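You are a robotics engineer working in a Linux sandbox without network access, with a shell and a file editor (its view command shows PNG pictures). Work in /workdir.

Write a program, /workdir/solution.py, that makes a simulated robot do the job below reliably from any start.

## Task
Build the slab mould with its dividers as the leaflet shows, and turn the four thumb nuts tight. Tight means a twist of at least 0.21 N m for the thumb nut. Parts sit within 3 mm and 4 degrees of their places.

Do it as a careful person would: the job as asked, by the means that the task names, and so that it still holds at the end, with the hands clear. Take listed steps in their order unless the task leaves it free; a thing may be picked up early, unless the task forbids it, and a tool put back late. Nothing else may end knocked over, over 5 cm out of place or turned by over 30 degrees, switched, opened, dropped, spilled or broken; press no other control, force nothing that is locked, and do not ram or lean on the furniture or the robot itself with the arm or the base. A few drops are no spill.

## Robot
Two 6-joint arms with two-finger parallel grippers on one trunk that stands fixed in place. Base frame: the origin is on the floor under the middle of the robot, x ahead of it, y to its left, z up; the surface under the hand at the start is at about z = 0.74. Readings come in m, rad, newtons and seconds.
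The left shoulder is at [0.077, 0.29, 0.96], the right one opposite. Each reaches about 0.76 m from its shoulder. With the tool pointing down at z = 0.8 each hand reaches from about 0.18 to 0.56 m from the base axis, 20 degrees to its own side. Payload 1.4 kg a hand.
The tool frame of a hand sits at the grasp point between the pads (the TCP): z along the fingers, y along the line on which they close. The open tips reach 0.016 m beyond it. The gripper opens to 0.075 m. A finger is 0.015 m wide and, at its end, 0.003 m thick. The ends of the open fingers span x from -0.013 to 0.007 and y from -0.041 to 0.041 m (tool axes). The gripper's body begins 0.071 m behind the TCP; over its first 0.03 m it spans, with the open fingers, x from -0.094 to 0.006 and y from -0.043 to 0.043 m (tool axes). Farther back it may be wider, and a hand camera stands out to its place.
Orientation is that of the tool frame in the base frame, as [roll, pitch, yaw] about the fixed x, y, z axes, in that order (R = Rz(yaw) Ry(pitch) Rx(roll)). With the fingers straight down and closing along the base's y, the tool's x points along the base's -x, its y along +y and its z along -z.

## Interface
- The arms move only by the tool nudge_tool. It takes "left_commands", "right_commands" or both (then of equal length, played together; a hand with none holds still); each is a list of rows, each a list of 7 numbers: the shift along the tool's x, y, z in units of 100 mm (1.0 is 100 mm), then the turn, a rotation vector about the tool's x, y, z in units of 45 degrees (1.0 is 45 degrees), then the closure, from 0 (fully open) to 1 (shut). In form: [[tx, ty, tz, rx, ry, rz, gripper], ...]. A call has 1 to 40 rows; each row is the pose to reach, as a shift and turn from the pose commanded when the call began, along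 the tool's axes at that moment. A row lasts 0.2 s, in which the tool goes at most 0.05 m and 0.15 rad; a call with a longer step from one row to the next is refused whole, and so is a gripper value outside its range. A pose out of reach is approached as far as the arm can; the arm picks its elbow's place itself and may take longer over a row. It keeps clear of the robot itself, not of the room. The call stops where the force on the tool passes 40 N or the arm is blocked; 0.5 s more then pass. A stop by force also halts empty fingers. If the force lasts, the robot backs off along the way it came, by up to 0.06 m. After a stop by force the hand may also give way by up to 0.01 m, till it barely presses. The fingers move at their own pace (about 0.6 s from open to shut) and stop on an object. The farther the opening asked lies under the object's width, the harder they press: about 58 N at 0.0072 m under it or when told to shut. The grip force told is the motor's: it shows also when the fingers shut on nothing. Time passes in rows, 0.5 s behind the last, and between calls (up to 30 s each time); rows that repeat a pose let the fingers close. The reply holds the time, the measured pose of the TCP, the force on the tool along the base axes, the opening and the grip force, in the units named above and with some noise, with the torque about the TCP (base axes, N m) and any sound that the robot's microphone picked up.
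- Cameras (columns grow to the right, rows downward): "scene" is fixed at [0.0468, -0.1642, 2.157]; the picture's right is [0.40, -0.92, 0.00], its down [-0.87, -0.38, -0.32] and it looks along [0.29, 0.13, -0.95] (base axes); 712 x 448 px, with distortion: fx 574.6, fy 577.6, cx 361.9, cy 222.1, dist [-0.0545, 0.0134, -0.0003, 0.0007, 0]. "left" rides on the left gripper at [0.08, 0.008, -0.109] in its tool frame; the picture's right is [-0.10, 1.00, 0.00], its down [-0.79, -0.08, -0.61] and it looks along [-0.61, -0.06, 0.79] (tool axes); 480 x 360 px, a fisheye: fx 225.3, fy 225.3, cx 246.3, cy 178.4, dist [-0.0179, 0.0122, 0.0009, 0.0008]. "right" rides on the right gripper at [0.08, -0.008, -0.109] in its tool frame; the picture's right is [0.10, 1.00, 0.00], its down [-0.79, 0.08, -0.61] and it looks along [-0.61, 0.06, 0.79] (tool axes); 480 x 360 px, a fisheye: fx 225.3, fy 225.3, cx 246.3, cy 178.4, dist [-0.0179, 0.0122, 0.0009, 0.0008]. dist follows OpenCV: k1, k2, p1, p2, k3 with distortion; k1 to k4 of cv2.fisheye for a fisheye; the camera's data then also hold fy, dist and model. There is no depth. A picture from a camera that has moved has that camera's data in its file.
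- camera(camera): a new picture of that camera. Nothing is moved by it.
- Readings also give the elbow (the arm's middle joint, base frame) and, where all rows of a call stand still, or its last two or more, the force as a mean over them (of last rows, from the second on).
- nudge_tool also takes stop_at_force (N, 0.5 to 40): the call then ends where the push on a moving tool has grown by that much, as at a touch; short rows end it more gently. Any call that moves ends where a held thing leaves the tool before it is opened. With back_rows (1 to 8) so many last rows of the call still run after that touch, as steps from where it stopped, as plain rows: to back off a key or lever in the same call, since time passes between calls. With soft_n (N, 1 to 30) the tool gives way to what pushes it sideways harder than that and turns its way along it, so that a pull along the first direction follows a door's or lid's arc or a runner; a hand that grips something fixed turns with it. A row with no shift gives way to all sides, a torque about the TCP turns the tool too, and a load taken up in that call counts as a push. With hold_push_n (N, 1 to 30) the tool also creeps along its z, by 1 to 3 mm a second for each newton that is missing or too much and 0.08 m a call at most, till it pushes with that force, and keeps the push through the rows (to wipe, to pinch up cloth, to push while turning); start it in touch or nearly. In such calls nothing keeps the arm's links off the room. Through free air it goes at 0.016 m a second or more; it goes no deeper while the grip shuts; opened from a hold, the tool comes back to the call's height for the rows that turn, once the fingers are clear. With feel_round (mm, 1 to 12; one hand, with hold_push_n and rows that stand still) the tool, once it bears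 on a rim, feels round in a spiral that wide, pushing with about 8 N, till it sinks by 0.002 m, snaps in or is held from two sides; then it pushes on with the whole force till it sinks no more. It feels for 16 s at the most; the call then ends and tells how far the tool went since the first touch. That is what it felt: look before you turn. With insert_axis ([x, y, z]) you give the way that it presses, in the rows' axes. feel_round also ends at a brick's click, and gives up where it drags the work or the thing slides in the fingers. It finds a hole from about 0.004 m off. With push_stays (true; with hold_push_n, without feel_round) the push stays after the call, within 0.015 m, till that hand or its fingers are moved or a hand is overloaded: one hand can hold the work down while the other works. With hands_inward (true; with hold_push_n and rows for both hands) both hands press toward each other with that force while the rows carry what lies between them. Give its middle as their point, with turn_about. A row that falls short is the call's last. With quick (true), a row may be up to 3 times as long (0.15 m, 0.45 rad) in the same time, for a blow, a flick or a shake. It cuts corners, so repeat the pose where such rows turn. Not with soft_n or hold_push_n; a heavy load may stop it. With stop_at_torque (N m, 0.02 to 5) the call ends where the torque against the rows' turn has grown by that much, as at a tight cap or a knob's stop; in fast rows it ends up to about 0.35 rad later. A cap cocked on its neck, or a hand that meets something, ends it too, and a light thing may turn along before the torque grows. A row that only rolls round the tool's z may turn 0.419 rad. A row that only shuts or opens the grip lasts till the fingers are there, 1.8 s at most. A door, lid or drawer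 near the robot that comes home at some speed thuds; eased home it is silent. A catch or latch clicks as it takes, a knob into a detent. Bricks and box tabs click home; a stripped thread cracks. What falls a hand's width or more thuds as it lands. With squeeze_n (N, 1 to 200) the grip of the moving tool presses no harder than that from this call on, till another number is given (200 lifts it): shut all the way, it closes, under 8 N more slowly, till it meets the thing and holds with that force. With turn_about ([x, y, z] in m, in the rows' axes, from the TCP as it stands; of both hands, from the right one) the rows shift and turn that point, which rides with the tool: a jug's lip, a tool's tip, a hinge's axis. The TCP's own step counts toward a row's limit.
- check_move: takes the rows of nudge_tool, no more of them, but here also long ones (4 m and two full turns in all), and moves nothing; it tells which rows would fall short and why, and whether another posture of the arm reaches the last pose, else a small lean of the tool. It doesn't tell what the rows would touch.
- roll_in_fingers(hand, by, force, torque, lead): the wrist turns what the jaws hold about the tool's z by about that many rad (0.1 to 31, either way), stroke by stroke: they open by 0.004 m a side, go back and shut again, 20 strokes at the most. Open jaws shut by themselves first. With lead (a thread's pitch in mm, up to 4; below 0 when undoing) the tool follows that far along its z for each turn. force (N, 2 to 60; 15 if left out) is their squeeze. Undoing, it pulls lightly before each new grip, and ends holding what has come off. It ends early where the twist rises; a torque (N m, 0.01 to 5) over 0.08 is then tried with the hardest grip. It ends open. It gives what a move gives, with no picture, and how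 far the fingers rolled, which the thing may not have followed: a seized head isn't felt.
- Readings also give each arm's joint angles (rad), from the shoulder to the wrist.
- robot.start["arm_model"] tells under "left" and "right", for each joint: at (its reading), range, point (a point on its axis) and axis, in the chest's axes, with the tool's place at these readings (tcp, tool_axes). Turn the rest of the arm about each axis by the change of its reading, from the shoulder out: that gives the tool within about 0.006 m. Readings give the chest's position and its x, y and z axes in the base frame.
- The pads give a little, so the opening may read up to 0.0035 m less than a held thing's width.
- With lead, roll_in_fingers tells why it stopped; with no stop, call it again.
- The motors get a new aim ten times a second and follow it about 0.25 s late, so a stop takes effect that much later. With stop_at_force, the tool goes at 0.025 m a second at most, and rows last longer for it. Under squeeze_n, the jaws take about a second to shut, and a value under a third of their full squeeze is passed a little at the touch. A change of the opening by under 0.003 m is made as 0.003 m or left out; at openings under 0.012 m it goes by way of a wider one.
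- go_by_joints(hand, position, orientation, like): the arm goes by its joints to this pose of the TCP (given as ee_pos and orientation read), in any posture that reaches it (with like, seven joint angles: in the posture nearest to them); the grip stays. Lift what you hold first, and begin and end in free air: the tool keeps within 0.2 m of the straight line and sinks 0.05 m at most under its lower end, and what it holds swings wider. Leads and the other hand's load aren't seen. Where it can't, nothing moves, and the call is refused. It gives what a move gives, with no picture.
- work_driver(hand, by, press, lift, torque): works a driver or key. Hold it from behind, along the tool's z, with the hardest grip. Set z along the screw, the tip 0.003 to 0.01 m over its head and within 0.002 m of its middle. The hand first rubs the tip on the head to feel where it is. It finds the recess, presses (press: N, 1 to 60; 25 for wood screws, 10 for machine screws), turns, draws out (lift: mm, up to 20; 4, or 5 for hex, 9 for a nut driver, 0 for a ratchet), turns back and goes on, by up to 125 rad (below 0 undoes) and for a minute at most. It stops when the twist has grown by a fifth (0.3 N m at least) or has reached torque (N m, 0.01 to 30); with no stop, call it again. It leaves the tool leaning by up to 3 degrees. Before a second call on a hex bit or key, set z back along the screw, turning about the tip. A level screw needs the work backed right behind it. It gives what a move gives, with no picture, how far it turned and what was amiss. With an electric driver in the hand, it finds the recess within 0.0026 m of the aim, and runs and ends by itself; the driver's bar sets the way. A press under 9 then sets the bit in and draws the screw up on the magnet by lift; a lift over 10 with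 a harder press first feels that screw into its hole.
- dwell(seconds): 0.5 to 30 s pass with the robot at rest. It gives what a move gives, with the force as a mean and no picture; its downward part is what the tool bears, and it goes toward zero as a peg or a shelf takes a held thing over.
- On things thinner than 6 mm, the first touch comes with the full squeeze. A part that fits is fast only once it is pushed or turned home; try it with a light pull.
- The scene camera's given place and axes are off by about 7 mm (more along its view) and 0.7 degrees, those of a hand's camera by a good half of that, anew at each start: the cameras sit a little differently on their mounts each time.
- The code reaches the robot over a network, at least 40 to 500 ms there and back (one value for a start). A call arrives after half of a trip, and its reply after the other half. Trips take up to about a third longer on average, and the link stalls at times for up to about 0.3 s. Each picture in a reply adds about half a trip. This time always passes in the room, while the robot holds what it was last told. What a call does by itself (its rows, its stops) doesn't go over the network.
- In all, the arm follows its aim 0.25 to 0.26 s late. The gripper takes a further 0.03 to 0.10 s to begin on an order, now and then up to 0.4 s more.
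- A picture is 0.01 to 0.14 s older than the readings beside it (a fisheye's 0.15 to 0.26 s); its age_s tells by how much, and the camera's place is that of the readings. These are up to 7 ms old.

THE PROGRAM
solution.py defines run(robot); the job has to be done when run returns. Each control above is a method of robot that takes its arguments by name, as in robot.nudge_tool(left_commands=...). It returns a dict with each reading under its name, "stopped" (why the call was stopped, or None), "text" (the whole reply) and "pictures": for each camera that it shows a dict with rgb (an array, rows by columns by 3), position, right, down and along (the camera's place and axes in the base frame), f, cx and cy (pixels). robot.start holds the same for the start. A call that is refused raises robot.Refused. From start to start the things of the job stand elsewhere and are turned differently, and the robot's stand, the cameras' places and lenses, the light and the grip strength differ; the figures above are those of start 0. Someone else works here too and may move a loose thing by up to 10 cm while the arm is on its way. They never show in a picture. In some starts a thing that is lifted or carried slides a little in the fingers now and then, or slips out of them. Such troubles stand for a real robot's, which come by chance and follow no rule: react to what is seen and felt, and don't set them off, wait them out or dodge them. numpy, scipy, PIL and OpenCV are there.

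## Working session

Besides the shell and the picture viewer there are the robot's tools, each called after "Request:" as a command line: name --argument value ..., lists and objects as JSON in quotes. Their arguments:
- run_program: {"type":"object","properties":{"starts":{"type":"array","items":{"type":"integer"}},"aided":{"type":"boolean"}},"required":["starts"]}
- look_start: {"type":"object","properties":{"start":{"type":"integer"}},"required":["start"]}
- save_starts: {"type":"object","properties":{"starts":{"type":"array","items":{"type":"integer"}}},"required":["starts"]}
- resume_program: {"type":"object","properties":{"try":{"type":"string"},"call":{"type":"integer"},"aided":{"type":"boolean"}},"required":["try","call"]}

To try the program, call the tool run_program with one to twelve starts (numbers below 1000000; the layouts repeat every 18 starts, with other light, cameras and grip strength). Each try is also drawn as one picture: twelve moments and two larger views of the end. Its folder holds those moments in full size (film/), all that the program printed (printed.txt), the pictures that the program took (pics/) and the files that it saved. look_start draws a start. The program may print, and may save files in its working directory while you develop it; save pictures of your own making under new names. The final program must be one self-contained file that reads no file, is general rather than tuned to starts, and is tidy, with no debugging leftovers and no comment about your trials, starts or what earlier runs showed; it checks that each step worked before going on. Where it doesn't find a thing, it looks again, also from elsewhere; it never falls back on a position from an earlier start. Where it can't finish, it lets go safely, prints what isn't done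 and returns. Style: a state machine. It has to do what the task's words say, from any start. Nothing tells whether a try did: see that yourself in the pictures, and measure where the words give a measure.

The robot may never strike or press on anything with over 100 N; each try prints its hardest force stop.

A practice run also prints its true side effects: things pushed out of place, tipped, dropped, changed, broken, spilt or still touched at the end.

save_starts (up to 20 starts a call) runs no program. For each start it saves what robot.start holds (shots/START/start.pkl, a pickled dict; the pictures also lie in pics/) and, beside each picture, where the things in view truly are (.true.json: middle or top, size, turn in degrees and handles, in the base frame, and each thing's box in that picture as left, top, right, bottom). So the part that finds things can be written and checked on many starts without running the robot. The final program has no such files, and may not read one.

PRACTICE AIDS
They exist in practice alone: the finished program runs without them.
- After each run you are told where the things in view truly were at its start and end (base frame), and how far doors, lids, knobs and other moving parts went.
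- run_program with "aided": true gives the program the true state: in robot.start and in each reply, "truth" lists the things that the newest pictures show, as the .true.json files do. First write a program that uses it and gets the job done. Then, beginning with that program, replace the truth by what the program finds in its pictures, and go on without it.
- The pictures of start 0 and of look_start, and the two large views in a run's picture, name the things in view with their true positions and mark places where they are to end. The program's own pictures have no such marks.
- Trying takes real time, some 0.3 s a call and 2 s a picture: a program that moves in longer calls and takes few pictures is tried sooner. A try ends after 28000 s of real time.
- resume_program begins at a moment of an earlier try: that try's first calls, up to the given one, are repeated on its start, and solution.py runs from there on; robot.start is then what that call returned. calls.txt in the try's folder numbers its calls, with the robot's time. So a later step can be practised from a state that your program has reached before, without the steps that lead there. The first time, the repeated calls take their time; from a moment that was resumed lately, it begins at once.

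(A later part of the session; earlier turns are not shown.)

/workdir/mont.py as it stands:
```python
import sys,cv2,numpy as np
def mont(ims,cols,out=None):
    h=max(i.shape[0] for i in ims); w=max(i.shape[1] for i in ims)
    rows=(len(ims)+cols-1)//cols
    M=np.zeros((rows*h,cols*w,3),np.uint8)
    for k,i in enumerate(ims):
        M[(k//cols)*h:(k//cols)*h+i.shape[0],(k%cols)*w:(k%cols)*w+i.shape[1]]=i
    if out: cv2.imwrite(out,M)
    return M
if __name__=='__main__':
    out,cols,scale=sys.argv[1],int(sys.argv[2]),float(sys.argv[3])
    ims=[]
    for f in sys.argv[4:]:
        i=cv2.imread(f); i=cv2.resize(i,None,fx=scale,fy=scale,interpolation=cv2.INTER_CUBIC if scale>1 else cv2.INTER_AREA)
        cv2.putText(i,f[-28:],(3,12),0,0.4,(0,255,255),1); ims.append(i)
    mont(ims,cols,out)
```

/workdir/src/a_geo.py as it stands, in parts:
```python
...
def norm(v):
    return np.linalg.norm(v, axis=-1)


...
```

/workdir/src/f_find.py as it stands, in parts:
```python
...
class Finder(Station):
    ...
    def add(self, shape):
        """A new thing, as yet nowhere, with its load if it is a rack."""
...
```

Request:
run_program --starts '[200,201,202,203]'

```text
start 200: the program ran to its end; ended at 1530 s after 819 calls; force stops 0; side effects: none; picture: runs/033_start200/film.png
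truly, at the start (base frame, m): slab mould base middle [0.495, 0.0, 0.784], turned -90.0 degrees; grooved end wall middle [0.548, 0.25, 0.762], turned -90.0 degrees; side wall middle [0.523, -0.257, 0.768], turned -122.0 degrees; long divider middle [0.599, -0.304, 0.768], turned -122.0 degrees; clamp bar middle [0.621, 0.078, 0.746], turned 93.0 degrees; grooved end wall middle [0.683, 0.295, 0.762], turned 12.0 degrees; side wall middle [0.561, -0.281, 0.768], turned -122.0 degrees; long divider middle [0.637, -0.328, 0.768], turned -122.0 degrees; clamp bar middle [0.674, -0.013, 0.746], turned -91.0 degrees; short divider middle [0.38, 0.317, 0.768], turned -5.0 degrees; short divider middle [0.376, 0.277, 0.768], turned -5.0 degrees; short divider middle [0.373, 0.237, 0.768], turned -5.0 degrees; short divider middle [0.37, 0.197, 0.768], turned -5.0 degrees; thumb nut middle [0.493, 0.228, 0.748], turned 18.0 degrees; thumb nut middle [0.425, -0.29, 0.748], turned -26.0 degrees; thumb nut middle [0.355, -0.095, 0.748], turned 40.0 degrees
truly, at the end (base frame, m): slab mould base middle [0.426, 0.0, 0.784], turned -90.0 degrees; grooved end wall middle [0.426, 0.11, 0.778], turned -1.0 degrees; side wall middle [0.351, 0.001, 0.778], turned -90.0 degrees; long divider middle [0.401, -0.001, 0.778], turned -90.0 degrees; clamp bar middle [0.499, -0.001, 0.807], turned 89.0 degrees; grooved end wall middle [0.424, -0.11, 0.778], turned 180.0 degrees; side wall middle [0.499, -0.002, 0.778], turned -90.0 degrees; long divider middle [0.449, -0.001, 0.778], turned -90.0 degrees; clamp bar middle [0.351, 0.0, 0.807], turned -91.0 degrees; short divider middle [0.425, 0.059, 0.778], turned 0.0 degrees; short divider middle [0.425, 0.019, 0.778], turned 0.0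 degrees; short divider middle [0.424, -0.021, 0.778], turned 0.0 degrees; short divider middle [0.424, -0.061, 0.778], turned 0.0 degrees; thumb nut middle [0.352, 0.113, 0.821], turned -54.0 degrees; thumb nut middle [0.499, -0.113, 0.821], turned -117.0 degrees; thumb nut middle [0.351, -0.111, 0.821], turned -129.0 degrees
The mould is built and its four thumb nuts are tight.

start 201: the program ran to its end; ended at 1787 s after 880 calls; force stops 0; side effects: none; picture: runs/033_start201/film.png
truly, at the start (base frame, m): slab mould base middle [0.5, -0.104, 0.784], turned -91.0 degrees; grooved end wall middle [0.597, 0.134, 0.762], turned -99.0 degrees; side wall middle [0.44, -0.417, 0.768], turned -65.0 degrees; long divider middle [0.521, -0.378, 0.768], turned -65.0 degrees; clamp bar middle [0.63, -0.125, 0.746], turned -94.0 degrees; grooved end wall middle [0.658, 0.155, 0.762], turned 83.0 degrees; side wall middle [0.48, -0.398, 0.768], turned -65.0 degrees; long divider middle [0.562, -0.359, 0.768], turned -65.0 degrees; clamp bar middle [0.678, -0.1, 0.746], turned -90.0 degrees; short divider middle [0.376, 0.2, 0.768], turned 3.0 degrees; short divider middle [0.378, 0.16, 0.768], turned 3.0 degrees; short divider middle [0.38, 0.12, 0.768], turned 3.0 degrees; short divider middle [0.382, 0.08, 0.768], turned 3.0 degrees; thumb nut middle [0.538, 0.197, 0.748], turned -79.0 degrees; thumb nut middle [0.324, -0.212, 0.748], turned 115.0 degrees; thumb nut middle [0.324, -0.071, 0.748], turned 100.0 degrees
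truly, at the end (base frame, m): slab mould base middle [0.379, -0.087, 0.784], turned -92.0 degrees; grooved end wall middle [0.383, 0.023, 0.778], turned -2.0 degrees; side wall middle [0.305, -0.083, 0.778], turned 88.0 degrees; long divider middle [0.355, -0.086, 0.778], turned 88.0 degrees; clamp bar middle [0.454, -0.09, 0.807], turned -92.0 degrees; grooved end wall middle [0.375, -0.197, 0.778], turned 178.0 degrees; side wall middle [0.453, -0.09, 0.778], turned 88.0 degrees; long divider middle [0.403, -0.088, 0.778], turned 88.0 degrees; clamp bar middle [0.305, -0.084, 0.807], turned -93.0 degrees; short divider middle [0.382, -0.027, 0.778], turned -2.0 degrees; short divider middle [0.38, -0.067, 0.778], turned -2.0 degrees; short divider middle [0.378, -0.107, 0.778], turned -2.0 degrees; short divider middle [0.377, -0.147, 0.778], turned -2.0 degrees; thumb nut middle [0.458, 0.022, 0.821], turned -87.0 degrees; thumb nut middle [0.448, -0.202, 0.821], turned 40.0 degrees; thumb nut middle [0.301, -0.196, 0.821], turned 170.0 degrees
pick: the thumb nut is not where it was
The mould is built and its four thumb nuts are tight.

start 202: the program ran to its end; ended at 1806 s after 929 calls; force stops 0; side effects: none; picture: runs/033_start202/film.png
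truly, at the start (base frame, m): slab mould base middle [0.508, -0.059, 0.784], turned -91.0 degrees; grooved end wall middle [0.585, 0.187, 0.762], turned -94.0 degrees; side wall middle [0.408, -0.376, 0.768], turned -69.0 degrees; long divider middle [0.492, -0.345, 0.768], turned -69.0 degrees; clamp bar middle [0.669, -0.335, 0.746], turned -64.0 degrees; grooved end wall middle [0.776, 0.237, 0.762], turned 177.0 degrees; side wall middle [0.45, -0.361, 0.768], turned -69.0 degrees; long divider middle [0.534, -0.329, 0.768], turned -69.0 degrees; clamp bar middle [0.728, -0.05, 0.746], turned -90.0 degrees; short divider middle [0.471, 0.27, 0.768], turned -1.0 degrees; short divider middle [0.47, 0.23, 0.768], turned -1.0 degrees; short divider middle [0.469, 0.19, 0.768], turned -1.0 degrees; short divider middle [0.468, 0.15, 0.768], turned -1.0 degrees; thumb nut middle [0.369, -0.091, 0.748], turned -23.0 degrees; thumb nut middle [0.36, 0.03, 0.748], turned 46.0 degrees; thumb nut middle [0.368, -0.199, 0.748], turned 166.0 degrees
truly, at the end (base frame, m): slab mould base middle [0.431, -0.031, 0.784], turned -90.0 degrees; grooved end wall middle [0.43, 0.079, 0.778], turned 0.0 degrees; side wall middle [0.357, -0.031, 0.778], turned 90.0 degrees; long divider middle [0.408, -0.031, 0.778], turned 90.0 degrees; clamp bar middle [0.505, -0.03, 0.807], turned 90.0 degrees; grooved end wall middle [0.432, -0.141, 0.778], turned -180.0 degrees; side wall middle [0.506, -0.03, 0.778], turned 90.0 degrees; long divider middle [0.456, -0.031, 0.778], turned 90.0 degrees; clamp bar middle [0.357, -0.031, 0.807], turned -90.0 degrees; short divider middle [0.431, 0.029, 0.778], turned 0.0 degrees; short divider middle [0.431, -0.011, 0.778], turned 0.0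 degrees; short divider middle [0.432, -0.051, 0.778], turned 0.0 degrees; short divider middle [0.432, -0.091, 0.778], turned 0.0 degrees; thumb nut middle [0.358, -0.144, 0.821], turned -115.0 degrees; thumb nut middle [0.356, 0.08, 0.821], turned -92.0 degrees; thumb nut middle [0.506, -0.143, 0.821], turned 175.0 degrees
pick: the thumb nut is not where it was
The mould is built and its four thumb nuts are tight.

start 203: the program ran to its end; ended at 1709 s after 962 calls; force stops 0; side effects: none; picture: runs/033_start203/film.png
truly, at the start (base frame, m): slab mould base middle [0.543, 0.105, 0.784], turned -84.0 degrees; grooved end wall middle [0.599, 0.352, 0.762], turned -106.0 degrees; side wall middle [0.506, -0.181, 0.768], turned -92.0 degrees; long divider middle [0.596, -0.183, 0.768], turned -92.0 degrees; clamp bar middle [0.689, 0.061, 0.746], turned -93.0 degrees; grooved end wall middle [0.716, 0.345, 0.762], turned -89.0 degrees; side wall middle [0.551, -0.182, 0.768], turned -92.0 degrees; long divider middle [0.641, -0.185, 0.768], turned -92.0 degrees; clamp bar middle [0.728, 0.1, 0.746], turned -90.0 degrees; short divider middle [0.45, 0.411, 0.768], turned 14.0 degrees; short divider middle [0.459, 0.372, 0.768], turned 14.0 degrees; short divider middle [0.469, 0.333, 0.768], turned 14.0 degrees; short divider middle [0.479, 0.294, 0.768], turned 14.0 degrees; thumb nut middle [0.374, 0.117, 0.748], turned 157.0 degrees; thumb nut middle [0.398, -0.132, 0.748], turned 53.0 degrees; thumb nut middle [0.384, -0.074, 0.748], turned -57.0 degrees
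truly, at the end (base frame, m): slab mould base middle [0.441, 0.076, 0.784], turned -89.0 degrees; grooved end wall middle [0.44, 0.186, 0.778], turned 1.0 degrees; side wall middle [0.516, 0.078, 0.778], turned -89.0 degrees; long divider middle [0.417, 0.076, 0.778], turned -89.0 degrees; clamp bar middle [0.515, 0.077, 0.807], turned -90.0 degrees; grooved end wall middle [0.442, -0.033, 0.778], turned -180.0 degrees; side wall middle [0.367, 0.076, 0.778], turned -89.0 degrees; long divider middle [0.465, 0.077, 0.778], turned -89.0 degrees; clamp bar middle [0.367, 0.075, 0.807], turned -89.0 degrees; short divider middle [0.441, 0.137, 0.778], turned 1.0 degrees; short divider middle [0.441, 0.097, 0.778], turned 1.0 degrees; short divider middle [0.442, 0.057, 0.778], turned 0.0 degrees; short divider middle [0.443, 0.016, 0.778], turned 0.0 degrees; thumb nut middle [0.366, 0.188, 0.821], turned -15.0 degrees; thumb nut middle [0.514, 0.189, 0.821], turned 45.0 degrees; thumb nut middle [0.368, -0.036, 0.821], turned 53.0 degrees
The mould is built and its four thumb nuts are tight.
```

```bash
cd /workdir; ls runs/033_start200 runs/033_start200/film; cat runs/033_start200/printed.txt | cut -c1-300; tail -5 runs/033_start200/calls.txt | cut -c1-250
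```

```text
runs/033_start200:
calls.txt
film
film.png
pics
printed.txt
solution.py

runs/033_start200/film:
00_0s.png
01_59s.png
02_95s.png
03_164s.png
04_262s.png
05_365s.png
06_558s.png
07_691s.png
08_859s.png
09_1057s.png
10_1240s.png
11_1530s.png
The mould is built and its four thumb nuts are tight.
815 1522.5 s nudge_tool
816 1523.6 s nudge_tool
817 1525.3 s nudge_tool
818 1526.4 s nudge_tool
819 1529.9 s nudge_tool
```

View /workdir/runs/033_start201/film.png

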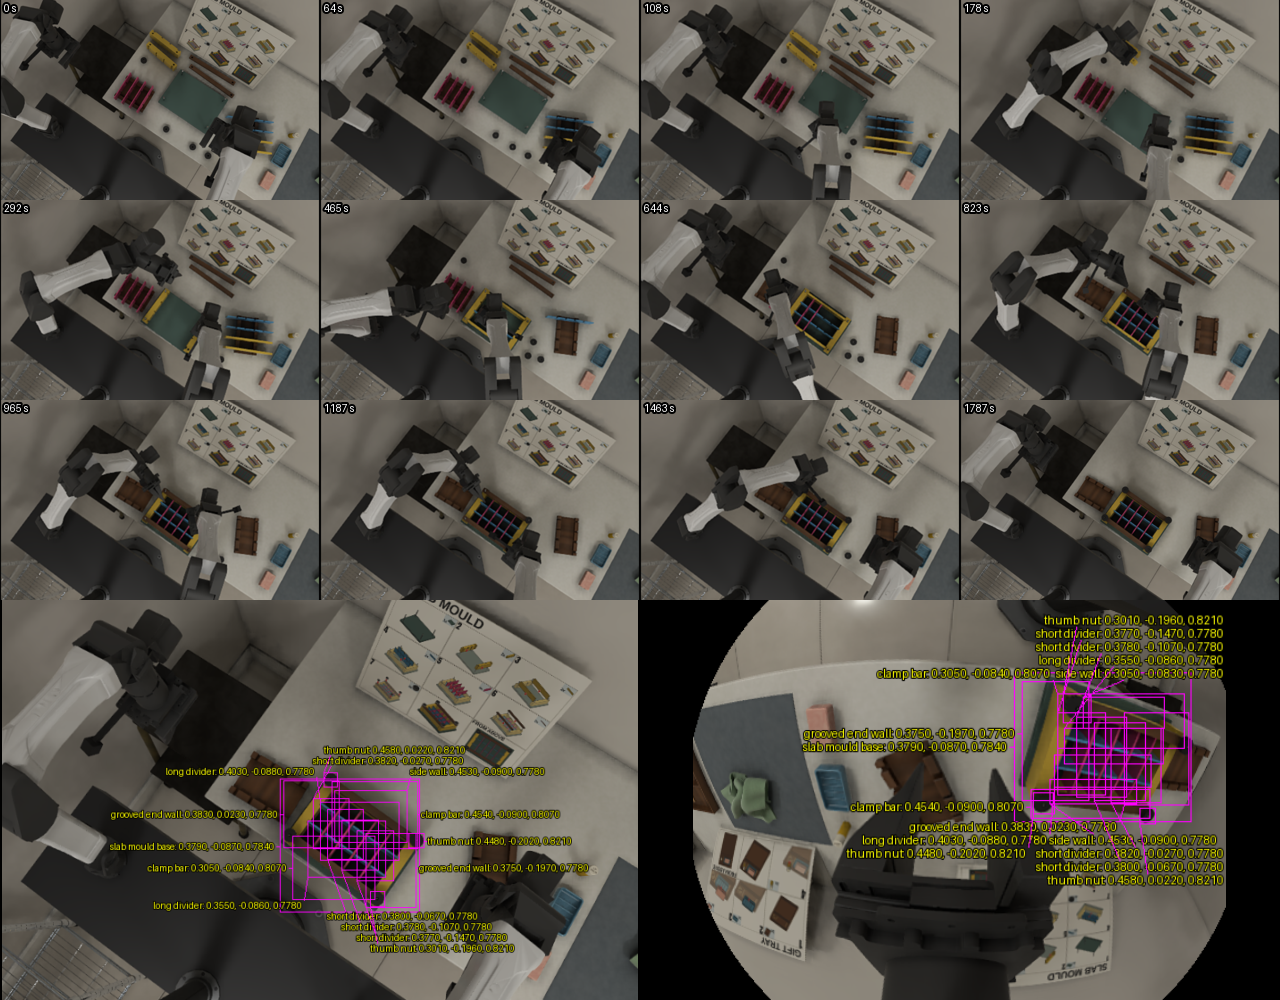

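```bash
cd /workdir; cat > meas.py <<'E'
# rows: start, then per part: kind x y z yaw (mm, deg) as told at the end of a try
import sys,numpy as np
SE={'E':[(109.5,0,778),(-109.5,0,778)],'S':[(0,74,778),(0,-74,778)],'L':[(0,24,778),(0,-24,778)],'B':[(0,74,807),(0,-74,807)],
    'D':[(x,0,778) for x in (60,20,-20,-60)],'N':[(x,y,821) for x in (-112,112) for y in (-74,74)]}
ORDER='bESLBESLBDDDDNNN'
for line in sys.stdin:
    if not line.strip(): continue
    name,rest=line.split(':'); v=np.array([[float(x) for x in p.split()] for p in rest.split(';')]); b=v[0]; best=None
    for d in np.linspace(-0.5,0.5,11):   # the base's turn is told in whole degrees
        a=np.radians(b[3]+d); R=np.array([[np.cos(a),np.sin(a)],[-np.sin(a),np.cos(a)]]); e=[];t=[];used=set()
        for k,p in zip(ORDER[1:],v[1:]):
            loc=np.r_[R@(p[:2]-b[:2]),p[2]]; ds=np.linalg.norm(np.array(SE[k])-loc,axis=1); i=ds.argmin(); used.add((k,i)); e.append(ds[i])
            dy=p[3]-b[3]
            if k=='E': t.append(abs((dy-(-90 if loc[0]>0 else 90)+180)%360-180))
            elif k!='N': t.append(abs((dy-(90 if k=='D' else 0)+90)%180-90))
        if best is None or max(e)<best[0]: best=(max(e),max(t),len(used))
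    print(name,'worst offset %.1f mm, worst turn %.0f deg, distinct seats %d/15'%best)
E
python3 meas.py <<'E'
200: 426 0 784 -90; 426 110 778 -1; 351 1 778 -90; 401 -1 778 -90; 499 -1 807 89; 424 -110 778 180; 499 -2 778 -90; 449 -1 778 -90; 351 0 807 -91; 425 59 778 0; 425 19 778 0; 424 -21 778 0; 424 -61 778 0; 352 113 821 0; 499 -113 821 0; 351 -111 821 0
201: 379 -87 784 -92; 383 23 778 -2; 305 -83 778 88; 355 -86 778 88; 454 -90 807 -92; 375 -197 778 178; 453 -90 778 88; 403 -88 778 88; 305 -84 807 -93; 382 -27 778 -2; 380 -67 778 -2; 378 -107 778 -2; 377 -147 778 -2; 458 22 821 0; 448 -202 821 0; 301 -196 821 0
202: 431 -31 784 -90; 430 79 778 0; 357 -31 778 90; 408 -31 778 90; 505 -30 807 90; 432 -141 778 -180; 506 -30 778 90; 456 -31 778 90; 357 -31 807 -90; 431 29 778 0; 431 -11 778 0; 432 -51 778 0; 432 -91 778 0; 358 -144 821 0; 356 80 821 0; 506 -143 821 0
203: 441 76 784 -89; 440 186 778 1; 516 78 778 -89; 417 76 778 -89; 515 77 807 -90; 442 -33 778 -180; 367 76 778 -89; 465 77 778 -89; 367 75 807 -89; 441 137 778 1; 441 97 778 1; 442 57 778 0; 443 16 778 0; 366 188 821 0; 514 189 821 0; 368 -36 821 0
E
cat > ends.py <<'E'
import sys,glob,cv2,numpy as np
from mont import mont
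ims=[]
for run in sys.argv[1:]:
    im=cv2.imread(sorted(glob.glob(f'runs/{run}/film/*.png'))[-1]); f=im.astype(float)+8
    pink=cv2.blur(((f[...,2]>1.7*f[...,1])&(f[...,0]>1.05*f[...,1])).astype('f4'),(51,51))*cv2.blur(((f[...,0]>1.5*f[...,2])).astype('f4'),(51,51))
    y,x=np.unravel_index(pink.argmax(),pink.shape); c=cv2.getRectSubPix(im,(200,170),(float(x),float(y)))
    c=cv2.resize(((c/max(np.percentile(c,98),1)).clip(0,1)**0.65*255).astype('u1'),None,fx=3,fy=3,interpolation=cv2.INTER_CUBIC)
    cv2.putText(c,run,(5,22),0,0.7,(0,255,255),2); ims.append(c)
cv2.imwrite('v/a.png',mont(ims,2))
E
python3 ends.py 033_start200 033_start201 033_start202 033_start203
```

```text
200 worst offset 2.1 mm, worst turn 1 deg, distinct seats 15/15
201 worst offset 1.1 mm, worst turn 1 deg, distinct seats 15/15
202 worst offset 1.1 mm, worst turn 0 deg, distinct seats 15/15
203 worst offset 1.4 mm, worst turn 1 deg, distinct seats 15/15
```

View /workdir/v/a.png

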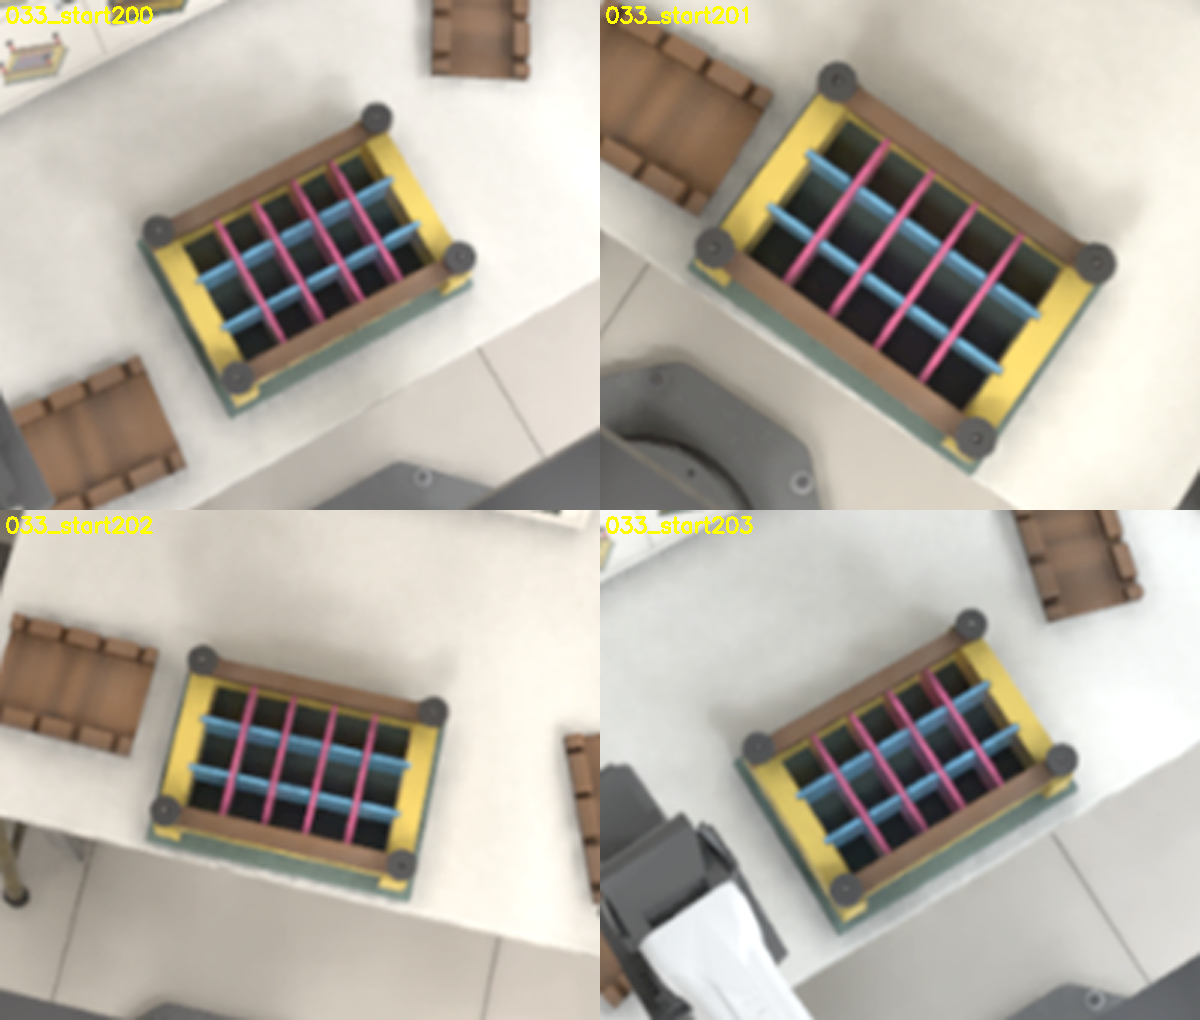

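Request:
run_program --starts '[204,205,206,207,208,209,210,211]'

```text
start 204: the program ran to its end; ended at 1626 s after 879 calls; force stops 0; side effects: none; picture: runs/034_start204/film.png
truly, at the start (base frame, m): slab mould base middle [0.454, -0.035, 0.784], turned -89.0 degrees; grooved end wall middle [0.382, 0.299, 0.762], turned -1.0 degrees; side wall middle [0.302, -0.355, 0.768], turned -83.0 degrees; long divider middle [0.391, -0.344, 0.768], turned -83.0 degrees; clamp bar middle [0.584, -0.069, 0.746], turned -87.0 degrees; grooved end wall middle [0.552, 0.209, 0.762], turned -176.0 degrees; side wall middle [0.347, -0.349, 0.768], turned -83.0 degrees; long divider middle [0.436, -0.338, 0.768], turned -83.0 degrees; clamp bar middle [0.628, -0.05, 0.746], turned -90.0 degrees; short divider middle [0.355, 0.25, 0.768], turned 0.0 degrees; short divider middle [0.355, 0.21, 0.768], turned 0.0 degrees; short divider middle [0.355, 0.17, 0.768], turned 0.0 degrees; short divider middle [0.355, 0.13, 0.768], turned 0.0 degrees; thumb nut middle [0.258, -0.144, 0.748], turned -1.0 degrees; thumb nut middle [0.315, -0.179, 0.748], turned -77.0 degrees; thumb nut middle [0.296, -0.083, 0.748], turned -56.0 degrees
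truly, at the end (base frame, m): slab mould base middle [0.398, -0.036, 0.784], turned -89.0 degrees; grooved end wall middle [0.396, 0.073, 0.778], turned 1.0 degrees; side wall middle [0.323, -0.039, 0.778], turned 91.0 degrees; long divider middle [0.374, -0.036, 0.778], turned 91.0 degrees; clamp bar middle [0.473, -0.034, 0.807], turned -89.0 degrees; grooved end wall middle [0.399, -0.146, 0.778], turned -179.0 degrees; side wall middle [0.472, -0.034, 0.778], turned 91.0 degrees; long divider middle [0.422, -0.035, 0.778], turned 91.0 degrees; clamp bar middle [0.324, -0.038, 0.807], turned -89.0 degrees; short divider middle [0.397, 0.024, 0.778], turned 1.0 degrees; short divider middle [0.397, -0.016, 0.778], turned 1.0 degrees; short divider middle [0.398, -0.056, 0.778], turned 1.0 degrees; short divider middle [0.399, -0.095, 0.778], turned 1.0 degrees; thumb nut middle [0.322, 0.074, 0.821], turned 63.0 degrees; thumb nut middle [0.474, -0.147, 0.821], turned -4.0 degrees; thumb nut middle [0.47, 0.077, 0.821], turned 83.0 degrees
put_down: the thumb nut has slipped out of the right hand
pick: the thumb nut is not where it was
The mould is built and its four thumb nuts are tight.

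start 205: the program ran to its end; ended at 1562 s after 830 calls; force stops 0; side effects: none; picture: runs/034_start205/film.png
truly, at the start (base frame, m): slab mould base middle [0.49, 0.047, 0.784], turned -92.0 degrees; grooved end wall middle [0.554, 0.303, 0.762], turned -90.0 degrees; side wall middle [0.442, -0.238, 0.768], turned -100.0 degrees; long divider middle [0.531, -0.253, 0.768], turned -100.0 degrees; clamp bar middle [0.63, 0.072, 0.746], turned -84.0 degrees; grooved end wall middle [0.631, 0.311, 0.762], turned -77.0 degrees; side wall middle [0.487, -0.245, 0.768], turned -100.0 degrees; long divider middle [0.575, -0.26, 0.768], turned -100.0 degrees; clamp bar middle [0.678, 0.05, 0.746], turned -90.0 degrees; short divider middle [0.449, 0.35, 0.768], turned -21.0 degrees; short divider middle [0.434, 0.313, 0.768], turned -21.0 degrees; short divider middle [0.42, 0.276, 0.768], turned -21.0 degrees; short divider middle [0.405, 0.239, 0.768], turned -21.0 degrees; thumb nut middle [0.336, 0.031, 0.748], turned -72.0 degrees; thumb nut middle [0.335, -0.14, 0.748], turned -81.0 degrees; thumb nut middle [0.339, -0.04, 0.748], turned 105.0 degrees
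truly, at the end (base frame, m): slab mould base middle [0.403, 0.02, 0.784], turned -92.0 degrees; grooved end wall middle [0.407, 0.13, 0.778], turned -2.0 degrees; side wall middle [0.329, 0.023, 0.778], turned -92.0 degrees; long divider middle [0.379, 0.021, 0.778], turned -92.0 degrees; clamp bar middle [0.477, 0.017, 0.807], turned -92.0 degrees; grooved end wall middle [0.4, -0.09, 0.778], turned 178.0 degrees; side wall middle [0.477, 0.018, 0.778], turned -92.0 degrees; long divider middle [0.427, 0.019, 0.778], turned -92.0 degrees; clamp bar middle [0.329, 0.022, 0.807], turned -92.0 degrees; short divider middle [0.406, 0.08, 0.778], turned -1.0 degrees; short divider middle [0.404, 0.04, 0.778], turned -1.0 degrees; short divider middle [0.403, 0.0, 0.778], turned -2.0 degrees; short divider middle [0.402, -0.039, 0.778], turned -2.0 degrees; thumb nut middle [0.473, -0.094, 0.821], turned -161.0 degrees; thumb nut middle [0.332, 0.135, 0.821], turned -168.0 degrees; thumb nut middle [0.48, 0.13, 0.821], turned -43.0 degrees
The mould is built and its four thumb nuts are tight.

start 206: the program ran to its end; ended at 1913 s after 998 calls; force stops 0; side effects: none; picture: runs/034_start206/film.png
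truly, at the start (base frame, m): slab mould base middle [0.551, -0.114, 0.784], turned -87.0 degrees; grooved end wall middle [0.582, 0.127, 0.762], turned -64.0 degrees; side wall middle [0.452, -0.392, 0.768], turned -95.0 degrees; long divider middle [0.542, -0.4, 0.768], turned -95.0 degrees; clamp bar middle [0.686, -0.119, 0.746], turned -93.0 degrees; grooved end wall middle [0.792, 0.201, 0.762], turned 17.0 degrees; side wall middle [0.497, -0.396, 0.768], turned -95.0 degrees; long divider middle [0.587, -0.404, 0.768], turned -95.0 degrees; clamp bar middle [0.728, -0.1, 0.746], turned -90.0 degrees; short divider middle [0.432, 0.206, 0.768], turned 2.0 degrees; short divider middle [0.433, 0.166, 0.768], turned 2.0 degrees; short divider middle [0.434, 0.126, 0.768], turned 2.0 degrees; short divider middle [0.435, 0.086, 0.768], turned 2.0 degrees; thumb nut middle [0.413, -0.247, 0.748], turned -173.0 degrees; thumb nut middle [0.392, -0.074, 0.748], turned -67.0 degrees; thumb nut middle [0.382, -0.33, 0.748], turned -67.0 degrees
truly, at the end (base frame, m): slab mould base middle [0.449, -0.086, 0.784], turned -88.0 degrees; grooved end wall middle [0.446, 0.024, 0.778], turned 2.0 degrees; side wall middle [0.374, -0.088, 0.778], turned 92.0 degrees; long divider middle [0.425, -0.087, 0.778], turned -88.0 degrees; clamp bar middle [0.523, -0.084, 0.807], turned -88.0 degrees; grooved end wall middle [0.452, -0.196, 0.778], turned -178.0 degrees; side wall middle [0.523, -0.083, 0.778], turned 92.0 degrees; long divider middle [0.473, -0.085, 0.778], turned 92.0 degrees; clamp bar middle [0.375, -0.087, 0.807], turned -88.0 degrees; short divider middle [0.447, -0.026, 0.778], turned 2.0 degrees; short divider middle [0.448, -0.066, 0.778], turned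 2.0 degrees; short divider middle [0.45, -0.106, 0.778], turned 1.0 degrees; short divider middle [0.45, -0.145, 0.778], turned 2.0 degrees; thumb nut middle [0.378, -0.2, 0.821], turned -99.0 degrees; thumb nut middle [0.526, -0.196, 0.821], turned 123.0 degrees; thumb nut middle [0.52, 0.028, 0.821], turned -54.0 degrees
put_down: the end wall faces the other way
pick: the thumb nut is not where it was
The mould is built and its four thumb nuts are tight.

start 207: the program ran to its end; ended at 1523 s after 846 calls; force stops 0; side effects: none; picture: runs/034_start207/film.png
truly, at the start (base frame, m): slab mould base middle [0.498, -0.059, 0.784], turned -96.0 degrees; grooved end wall middle [0.55, 0.196, 0.762], turned -87.0 degrees; side wall middle [0.48, -0.311, 0.768], turned -115.0 degrees; long divider middle [0.562, -0.348, 0.768], turned -115.0 degrees; clamp bar middle [0.63, -0.05, 0.746], turned -90.0 degrees; grooved end wall middle [0.62, 0.204, 0.762], turned -87.0 degrees; side wall middle [0.521, -0.33, 0.768], turned -115.0 degrees; long divider middle [0.603, -0.367, 0.768], turned -115.0 degrees; clamp bar middle [0.678, -0.05, 0.746], turned -90.0 degrees; short divider middle [0.45, 0.247, 0.768], turned -20.0 degrees; short divider middle [0.436, 0.209, 0.768], turned -20.0 degrees; short divider middle [0.423, 0.171, 0.768], turned -20.0 degrees; short divider middle [0.409, 0.134, 0.768], turned -20.0 degrees; thumb nut middle [0.351, 0.007, 0.748], turned 46.0 degrees; thumb nut middle [0.324, -0.1, 0.748], turned -87.0 degrees; thumb nut middle [0.341, -0.055, 0.748], turned -93.0 degrees
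truly, at the end (base frame, m): slab mould base middle [0.392, -0.051, 0.784], turned -88.0 degrees; grooved end wall middle [0.388, 0.059, 0.778], turned 2.0 degrees; side wall middle [0.317, -0.054, 0.778], turned -88.0 degrees; long divider middle [0.367, -0.053, 0.778], turned -88.0 degrees; clamp bar middle [0.465, -0.048, 0.807], turned -88.0 degrees; grooved end wall middle [0.395, -0.161, 0.778], turned -178.0 degrees; side wall middle [0.466, -0.05, 0.778], turned -88.0 degrees; long divider middle [0.415, -0.052, 0.778], turned 92.0 degrees; clamp bar middle [0.318, -0.053, 0.807], turned -88.0 degrees; short divider middle [0.39, 0.008, 0.778], turned 2.0 degrees; short divider middle [0.391, -0.033, 0.778], turned 2.0 degrees; short divider middle [0.392, -0.072, 0.778], turned 2.0 degrees; short divider middle [0.393, -0.113, 0.778], turned 2.0 degrees; thumb nut middle [0.463, 0.063, 0.821], turned 35.0 degrees; thumb nut middle [0.469, -0.161, 0.821], turned -155.0 degrees; thumb nut middle [0.321, -0.165, 0.821], turned -103.0 degrees
The mould is built and its four thumb nuts are tight.

start 208: the program ran to its end; ended at 1654 s after 857 calls; force stops 0; side effects: none; picture: runs/034_start208/film.png
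truly, at the start (base frame, m): slab mould base middle [0.486, -0.046, 0.784], turned -87.0 degrees; grooved end wall middle [0.509, 0.201, 0.762], turned -97.0 degrees; side wall middle [0.428, -0.311, 0.768], turned -86.0 degrees; long divider middle [0.518, -0.304, 0.768], turned -86.0 degrees; clamp bar middle [0.638, -0.053, 0.746], turned -90.0 degrees; grooved end wall middle [0.708, 0.215, 0.762], turned 173.0 degrees; side wall middle [0.473, -0.308, 0.768], turned -86.0 degrees; long divider middle [0.563, -0.301, 0.768], turned -86.0 degrees; clamp bar middle [0.678, -0.05, 0.746], turned -90.0 degrees; short divider middle [0.395, 0.261, 0.768], turned 1.0 degrees; short divider middle [0.396, 0.221, 0.768], turned 1.0 degrees; short divider middle [0.396, 0.181, 0.768], turned 1.0 degrees; short divider middle [0.397, 0.141, 0.768], turned 1.0 degrees; thumb nut middle [0.345, -0.06, 0.748], turned 108.0 degrees; thumb nut middle [0.323, -0.124, 0.748], turned -117.0 degrees; thumb nut middle [0.671, -0.215, 0.748], turned 88.0 degrees
truly, at the end (base frame, m): slab mould base middle [0.402, -0.047, 0.784], turned -88.0 degrees; grooved end wall middle [0.397, 0.063, 0.778], turned 2.0 degrees; side wall middle [0.327, -0.049, 0.778], turned 92.0 degrees; long divider middle [0.377, -0.048, 0.778], turned 92.0 degrees; clamp bar middle [0.476, -0.043, 0.807], turned -88.0 degrees; grooved end wall middle [0.406, -0.157, 0.778], turned -178.0 degrees; side wall middle [0.476, -0.043, 0.778], turned 92.0 degrees; long divider middle [0.425, -0.046, 0.778], turned -88.0 degrees; clamp bar middle [0.328, -0.049, 0.807], turned -88.0 degrees; short divider middle [0.399, 0.013, 0.778], turned 3.0 degrees; short divider middle [0.401, -0.027, 0.778],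 turned 2.0 degrees; short divider middle [0.403, -0.068, 0.778], turned 2.0 degrees; short divider middle [0.404, -0.107, 0.778], turned 2.0 degrees; thumb nut middle [0.333, -0.162, 0.821], turned -59.0 degrees; thumb nut middle [0.324, 0.062, 0.821], turned -5.0 degrees; thumb nut middle [0.472, 0.068, 0.821], turned 120.0 degrees
The mould is built and its four thumb nuts are tight.

start 209: the program ran to its end; ended at 1525 s after 869 calls; force stops 0; side effects: none; picture: runs/034_start209/film.png
truly, at the start (base frame, m): slab mould base middle [0.417, 0.088, 0.784], turned -92.0 degrees; grooved end wall middle [0.525, 0.35, 0.762], turned 69.0 degrees; side wall middle [0.32, -0.197, 0.768], turned -91.0 degrees; long divider middle [0.41, -0.2, 0.768], turned -91.0 degrees; clamp bar middle [0.556, 0.089, 0.746], turned -92.0 degrees; grooved end wall middle [0.601, 0.352, 0.762], turned 94.0 degrees; side wall middle [0.365, -0.198, 0.768], turned -91.0 degrees; long divider middle [0.455, -0.201, 0.768], turned -91.0 degrees; clamp bar middle [0.605, 0.11, 0.746], turned -92.0 degrees; short divider middle [0.375, 0.404, 0.768], turned -3.0 degrees; short divider middle [0.373, 0.364, 0.768], turned -3.0 degrees; short divider middle [0.37, 0.324, 0.768], turned -3.0 degrees; short divider middle [0.368, 0.284, 0.768], turned -3.0 degrees; thumb nut middle [0.27, 0.205, 0.748], turned -141.0 degrees; thumb nut middle [0.278, -0.096, 0.748], turned 39.0 degrees; thumb nut middle [0.268, 0.372, 0.748], turned 179.0 degrees
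truly, at the end (base frame, m): slab mould base middle [0.391, 0.062, 0.784], turned -91.0 degrees; grooved end wall middle [0.392, 0.172, 0.778], turned 0.0 degrees; side wall middle [0.317, 0.061, 0.778], turned -91.0 degrees; long divider middle [0.368, 0.062, 0.778], turned -91.0 degrees; clamp bar middle [0.317, 0.062, 0.807], turned 89.0 degrees; grooved end wall middle [0.39, -0.048, 0.778], turned 179.0 degrees; side wall middle [0.466, 0.06, 0.778], turned -91.0 degrees; long divider middle [0.416, 0.062, 0.778], turned -91.0 degrees; clamp bar middle [0.465, 0.062, 0.807], turned -91.0 degrees; short divider middle [0.392, 0.122, 0.778], turned -1.0 degrees; short divider middle [0.392, 0.082, 0.778], turned -1.0 degrees; short divider middle [0.391, 0.042, 0.778], turned -1.0 degrees; short divider middle [0.391, 0.002, 0.778], turned 0.0 degrees; thumb nut middle [0.464, -0.051, 0.821], turned -165.0 degrees; thumb nut middle [0.466, 0.173, 0.821], turned 86.0 degrees; thumb nut middle [0.318, 0.175, 0.821], turned -33.0 degrees
pick: the hand has met something
pick: the hand has met something
pick: the hand has met something
pick: the hand has met something
The mould is built and its four thumb nuts are tight.

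start 210: the program ran to its end; ended at 1720 s after 897 calls; force stops 0; side effects: none; picture: runs/034_start210/film.png
truly, at the start (base frame, m): slab mould base middle [0.507, -0.114, 0.784], turned -90.0 degrees; grooved end wall middle [0.556, 0.137, 0.762], turned -83.0 degrees; side wall middle [0.416, -0.377, 0.768], turned -91.0 degrees; long divider middle [0.506, -0.378, 0.768], turned -91.0 degrees; clamp bar middle [0.639, -0.104, 0.746], turned -89.0 degrees; grooved end wall middle [0.653, 0.136, 0.762], turned -100.0 degrees; side wall middle [0.461, -0.377, 0.768], turned -91.0 degrees; long divider middle [0.551, -0.378, 0.768], turned -91.0 degrees; clamp bar middle [0.678, -0.1, 0.746], turned -90.0 degrees; short divider middle [0.424, 0.216, 0.768], turned 0.0 degrees; short divider middle [0.424, 0.176, 0.768], turned 0.0 degrees; short divider middle [0.424, 0.136, 0.768], turned 0.0 degrees; short divider middle [0.424, 0.096, 0.768], turned 0.0 degrees; thumb nut middle [0.365, -0.075, 0.748], turned -151.0 degrees; thumb nut middle [0.333, -0.14, 0.748], turned -12.0 degrees; thumb nut middle [0.346, -0.203, 0.748], turned -23.0 degrees
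truly, at the end (base frame, m): slab mould base middle [0.4, -0.074, 0.784], turned -90.0 degrees; grooved end wall middle [0.4, 0.035, 0.778], turned 0.0 degrees; side wall middle [0.326, -0.074, 0.778], turned 90.0 degrees; long divider middle [0.377, -0.075, 0.778], turned 90.0 degrees; clamp bar middle [0.474, -0.074, 0.807], turned -89.0 degrees; grooved end wall middle [0.402, -0.184, 0.778], turned -180.0 degrees; side wall middle [0.475, -0.075, 0.778], turned 90.0 degrees; long divider middle [0.425, -0.074, 0.778], turned -90.0 degrees; clamp bar middle [0.327, -0.075, 0.807], turned -90.0 degrees; short divider middle [0.4, -0.015, 0.778], turned 0.0 degrees; short divider middle [0.401, -0.055, 0.778], turned 0.0 degrees; short divider middle [0.402, -0.095, 0.778], turned 0.0 degrees; short divider middle [0.402, -0.134, 0.778], turned 1.0 degrees; thumb nut middle [0.475, -0.186, 0.821], turned -118.0 degrees; thumb nut middle [0.326, 0.037, 0.821], turned 19.0 degrees; thumb nut middle [0.327, -0.187, 0.821], turned -173.0 degrees
The mould is built and its four thumb nuts are tight.

start 211: the program ran to its end; ended at 1809 s after 820 calls; force stops 0; side effects: none; picture: runs/034_start211/film.png
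truly, at the start (base frame, m): slab mould base middle [0.453, -0.007, 0.784], turned -88.0 degrees; grooved end wall middle [0.498, 0.25, 0.762], turned -90.0 degrees; side wall middle [0.351, -0.303, 0.768], turned -87.0 degrees; long divider middle [0.44, -0.297, 0.768], turned -87.0 degrees; clamp bar middle [0.582, -0.006, 0.746], turned -87.0 degrees; grooved end wall middle [0.576, 0.245, 0.762], turned -81.0 degrees; side wall middle [0.395, -0.3, 0.768], turned -87.0 degrees; long divider middle [0.485, -0.295, 0.768], turned -87.0 degrees; clamp bar middle [0.628, 0.0, 0.746], turned -90.0 degrees; short divider middle [0.348, 0.284, 0.768], turned -5.0 degrees; short divider middle [0.345, 0.244, 0.768], turned -5.0 degrees; short divider middle [0.341, 0.204, 0.768], turned -5.0 degrees; short divider middle [0.338, 0.164, 0.768], turned -5.0 degrees; thumb nut middle [0.452, 0.318, 0.748], turned -92.0 degrees; thumb nut middle [0.273, -0.008, 0.748], turned -25.0 degrees; thumb nut middle [0.296, -0.224, 0.748], turned -173.0 degrees
truly, at the end (base frame, m): slab mould base middle [0.404, -0.006, 0.784], turned -88.0 degrees; grooved end wall middle [0.399, 0.104, 0.778], turned 2.0 degrees; side wall middle [0.329, -0.008, 0.778], turned 92.0 degrees; long divider middle [0.379, -0.008, 0.778], turned 92.0 degrees; clamp bar middle [0.477, -0.003, 0.807], turned -88.0 degrees; grooved end wall middle [0.407, -0.116, 0.778], turned -178.0 degrees; side wall middle [0.478, -0.003, 0.778], turned 92.0 degrees; long divider middle [0.427, -0.006, 0.778], turned 92.0 degrees; clamp bar middle [0.329, -0.008, 0.807], turned -88.0 degrees; short divider middle [0.401, 0.053, 0.778], turned 2.0 degrees; short divider middle [0.403, 0.013, 0.778], turned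 2.0 degrees; short divider middle [0.403, -0.027, 0.778], turned 2.0 degrees; short divider middle [0.405, -0.067, 0.778], turned 2.0 degrees; thumb nut middle [0.326, 0.103, 0.821], turned 159.0 degrees; thumb nut middle [0.474, 0.108, 0.821], turned -34.0 degrees; thumb nut middle [0.334, -0.121, 0.821], turned 154.0 degrees
fit: the end wall has slipped out of the left hand
pick: the side wall has slipped out of the right hand
The mould is built and its four thumb nuts are tight.
```

```bash
cd /workdir; python3 meas.py <<'E'
204: 398 -36 784 -89; 396 73 778 1; 323 -39 778 91; 374 -36 778 91; 473 -34 807 -89; 399 -146 778 -179; 472 -34 778 91; 422 -35 778 91; 324 -38 807 -89; 397 24 778 1; 397 -16 778 1; 398 -56 778 1; 399 -95 778 1; 322 74 821 0; 474 -147 821 0; 470 77 821 0
205: 403 20 784 -92; 407 130 778 -2; 329 23 778 -92; 379 21 778 -92; 477 17 807 -92; 400 -90 778 178; 477 18 778 -92; 427 19 778 -92; 329 22 807 -92; 406 80 778 -1; 404 40 778 -1; 403 0 778 -2; 402 -39 778 -2; 473 -94 821 0; 332 135 821 0; 480 130 821 0
206: 449 -86 784 -88; 446 24 778 2; 374 -88 778 92; 425 -87 778 -88; 523 -84 807 -88; 452 -196 778 -178; 523 -83 778 92; 473 -85 778 92; 375 -87 807 -88; 447 -26 778 2; 448 -66 778 2; 450 -106 778 1; 450 -145 778 2; 378 -200 821 0; 526 -196 821 0; 520 28 821 0
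207: 392 -51 784 -88; 388 59 778 2; 317 -54 778 -88; 367 -53 778 -88; 465 -48 807 -88; 395 -161 778 -178; 466 -50 778 -88; 415 -52 778 92; 318 -53 807 -88; 390 8 778 2; 391 -33 778 2; 392 -72 778 2; 393 -113 778 2; 463 63 821 0; 469 -161 821 0; 321 -165 821 0
208: 402 -47 784 -88; 397 63 778 2; 327 -49 778 92; 377 -48 778 92; 476 -43 807 -88; 406 -157 778 -178; 476 -43 778 92; 425 -46 778 -88; 328 -49 807 -88; 399 13 778 3; 401 -27 778 2; 403 -68 778 2; 404 -107 778 2; 333 -162 821 0; 324 62 821 0; 472 68 821 0
209: 391 62 784 -91; 392 172 778 0; 317 61 778 -91; 368 62 778 -91; 317 62 807 89; 390 -48 778 179; 466 60 778 -91; 416 62 778 -91; 465 62 807 -91; 392 122 778 -1; 392 82 778 -1; 391 42 778 -1; 391 2 778 0; 464 -51 821 0; 466 173 821 0; 318 175 821 0
210: 400 -74 784 -90; 400 35 778 0; 326 -74 778 90; 377 -75 778 90; 474 -74 807 -89; 402 -184 778 -180; 475 -75 778 90; 425 -74 778 -90; 327 -75 807 -90; 400 -15 778 0; 401 -55 778 0; 402 -95 778 0; 402 -134 778 1; 475 -186 821 0; 326 37 821 0; 327 -187 821 0
211: 404 -6 784 -88; 399 104 778 2; 329 -8 778 92; 379 -8 778 92; 477 -3 807 -88; 407 -116 778 -178; 478 -3 778 92; 427 -6 778 92; 329 -8 807 -88; 401 53 778 2; 403 13 778 2; 403 -27 778 2; 405 -67 778 2; 326 103 821 0; 474 108 821 0; 334 -121 821 0
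E
python3 ends.py 034_start20{4,5,6,7,8,9} 034_start21{0,1}; python3 -c "
import cv2; im=cv2.imread('v/a.png'); cv2.imwrite('v/a.png',cv2.resize(im,None,fx=.75,fy=.75,interpolation=cv2.INTER_AREA))"; grep -vE "nudge_tool$|camera$" runs/034_start209/calls.txt | head -30 | cut -c1-200; ls runs/034_start209/pics | head -5;  ls runs/034_start209/pics | wc -l
```

```text
204 worst offset 1.7 mm, worst turn 0 deg, distinct seats 15/15
205 worst offset 1.2 mm, worst turn 1 deg, distinct seats 15/15
206 worst offset 1.1 mm, worst turn 1 deg, distinct seats 15/15
207 worst offset 2.1 mm, worst turn 0 deg, distinct seats 15/15
208 worst offset 1.3 mm, worst turn 1 deg, distinct seats 15/15
209 worst offset 1.7 mm, worst turn 1 deg, distinct seats 15/15
210 worst offset 2.1 mm, worst turn 1 deg, distinct seats 15/15
211 worst offset 1.9 mm, worst turn 0 deg, distinct seats 15/15
000_left.json
000_left.png
000_right.json
000_right.png
000_scene.json
412
```

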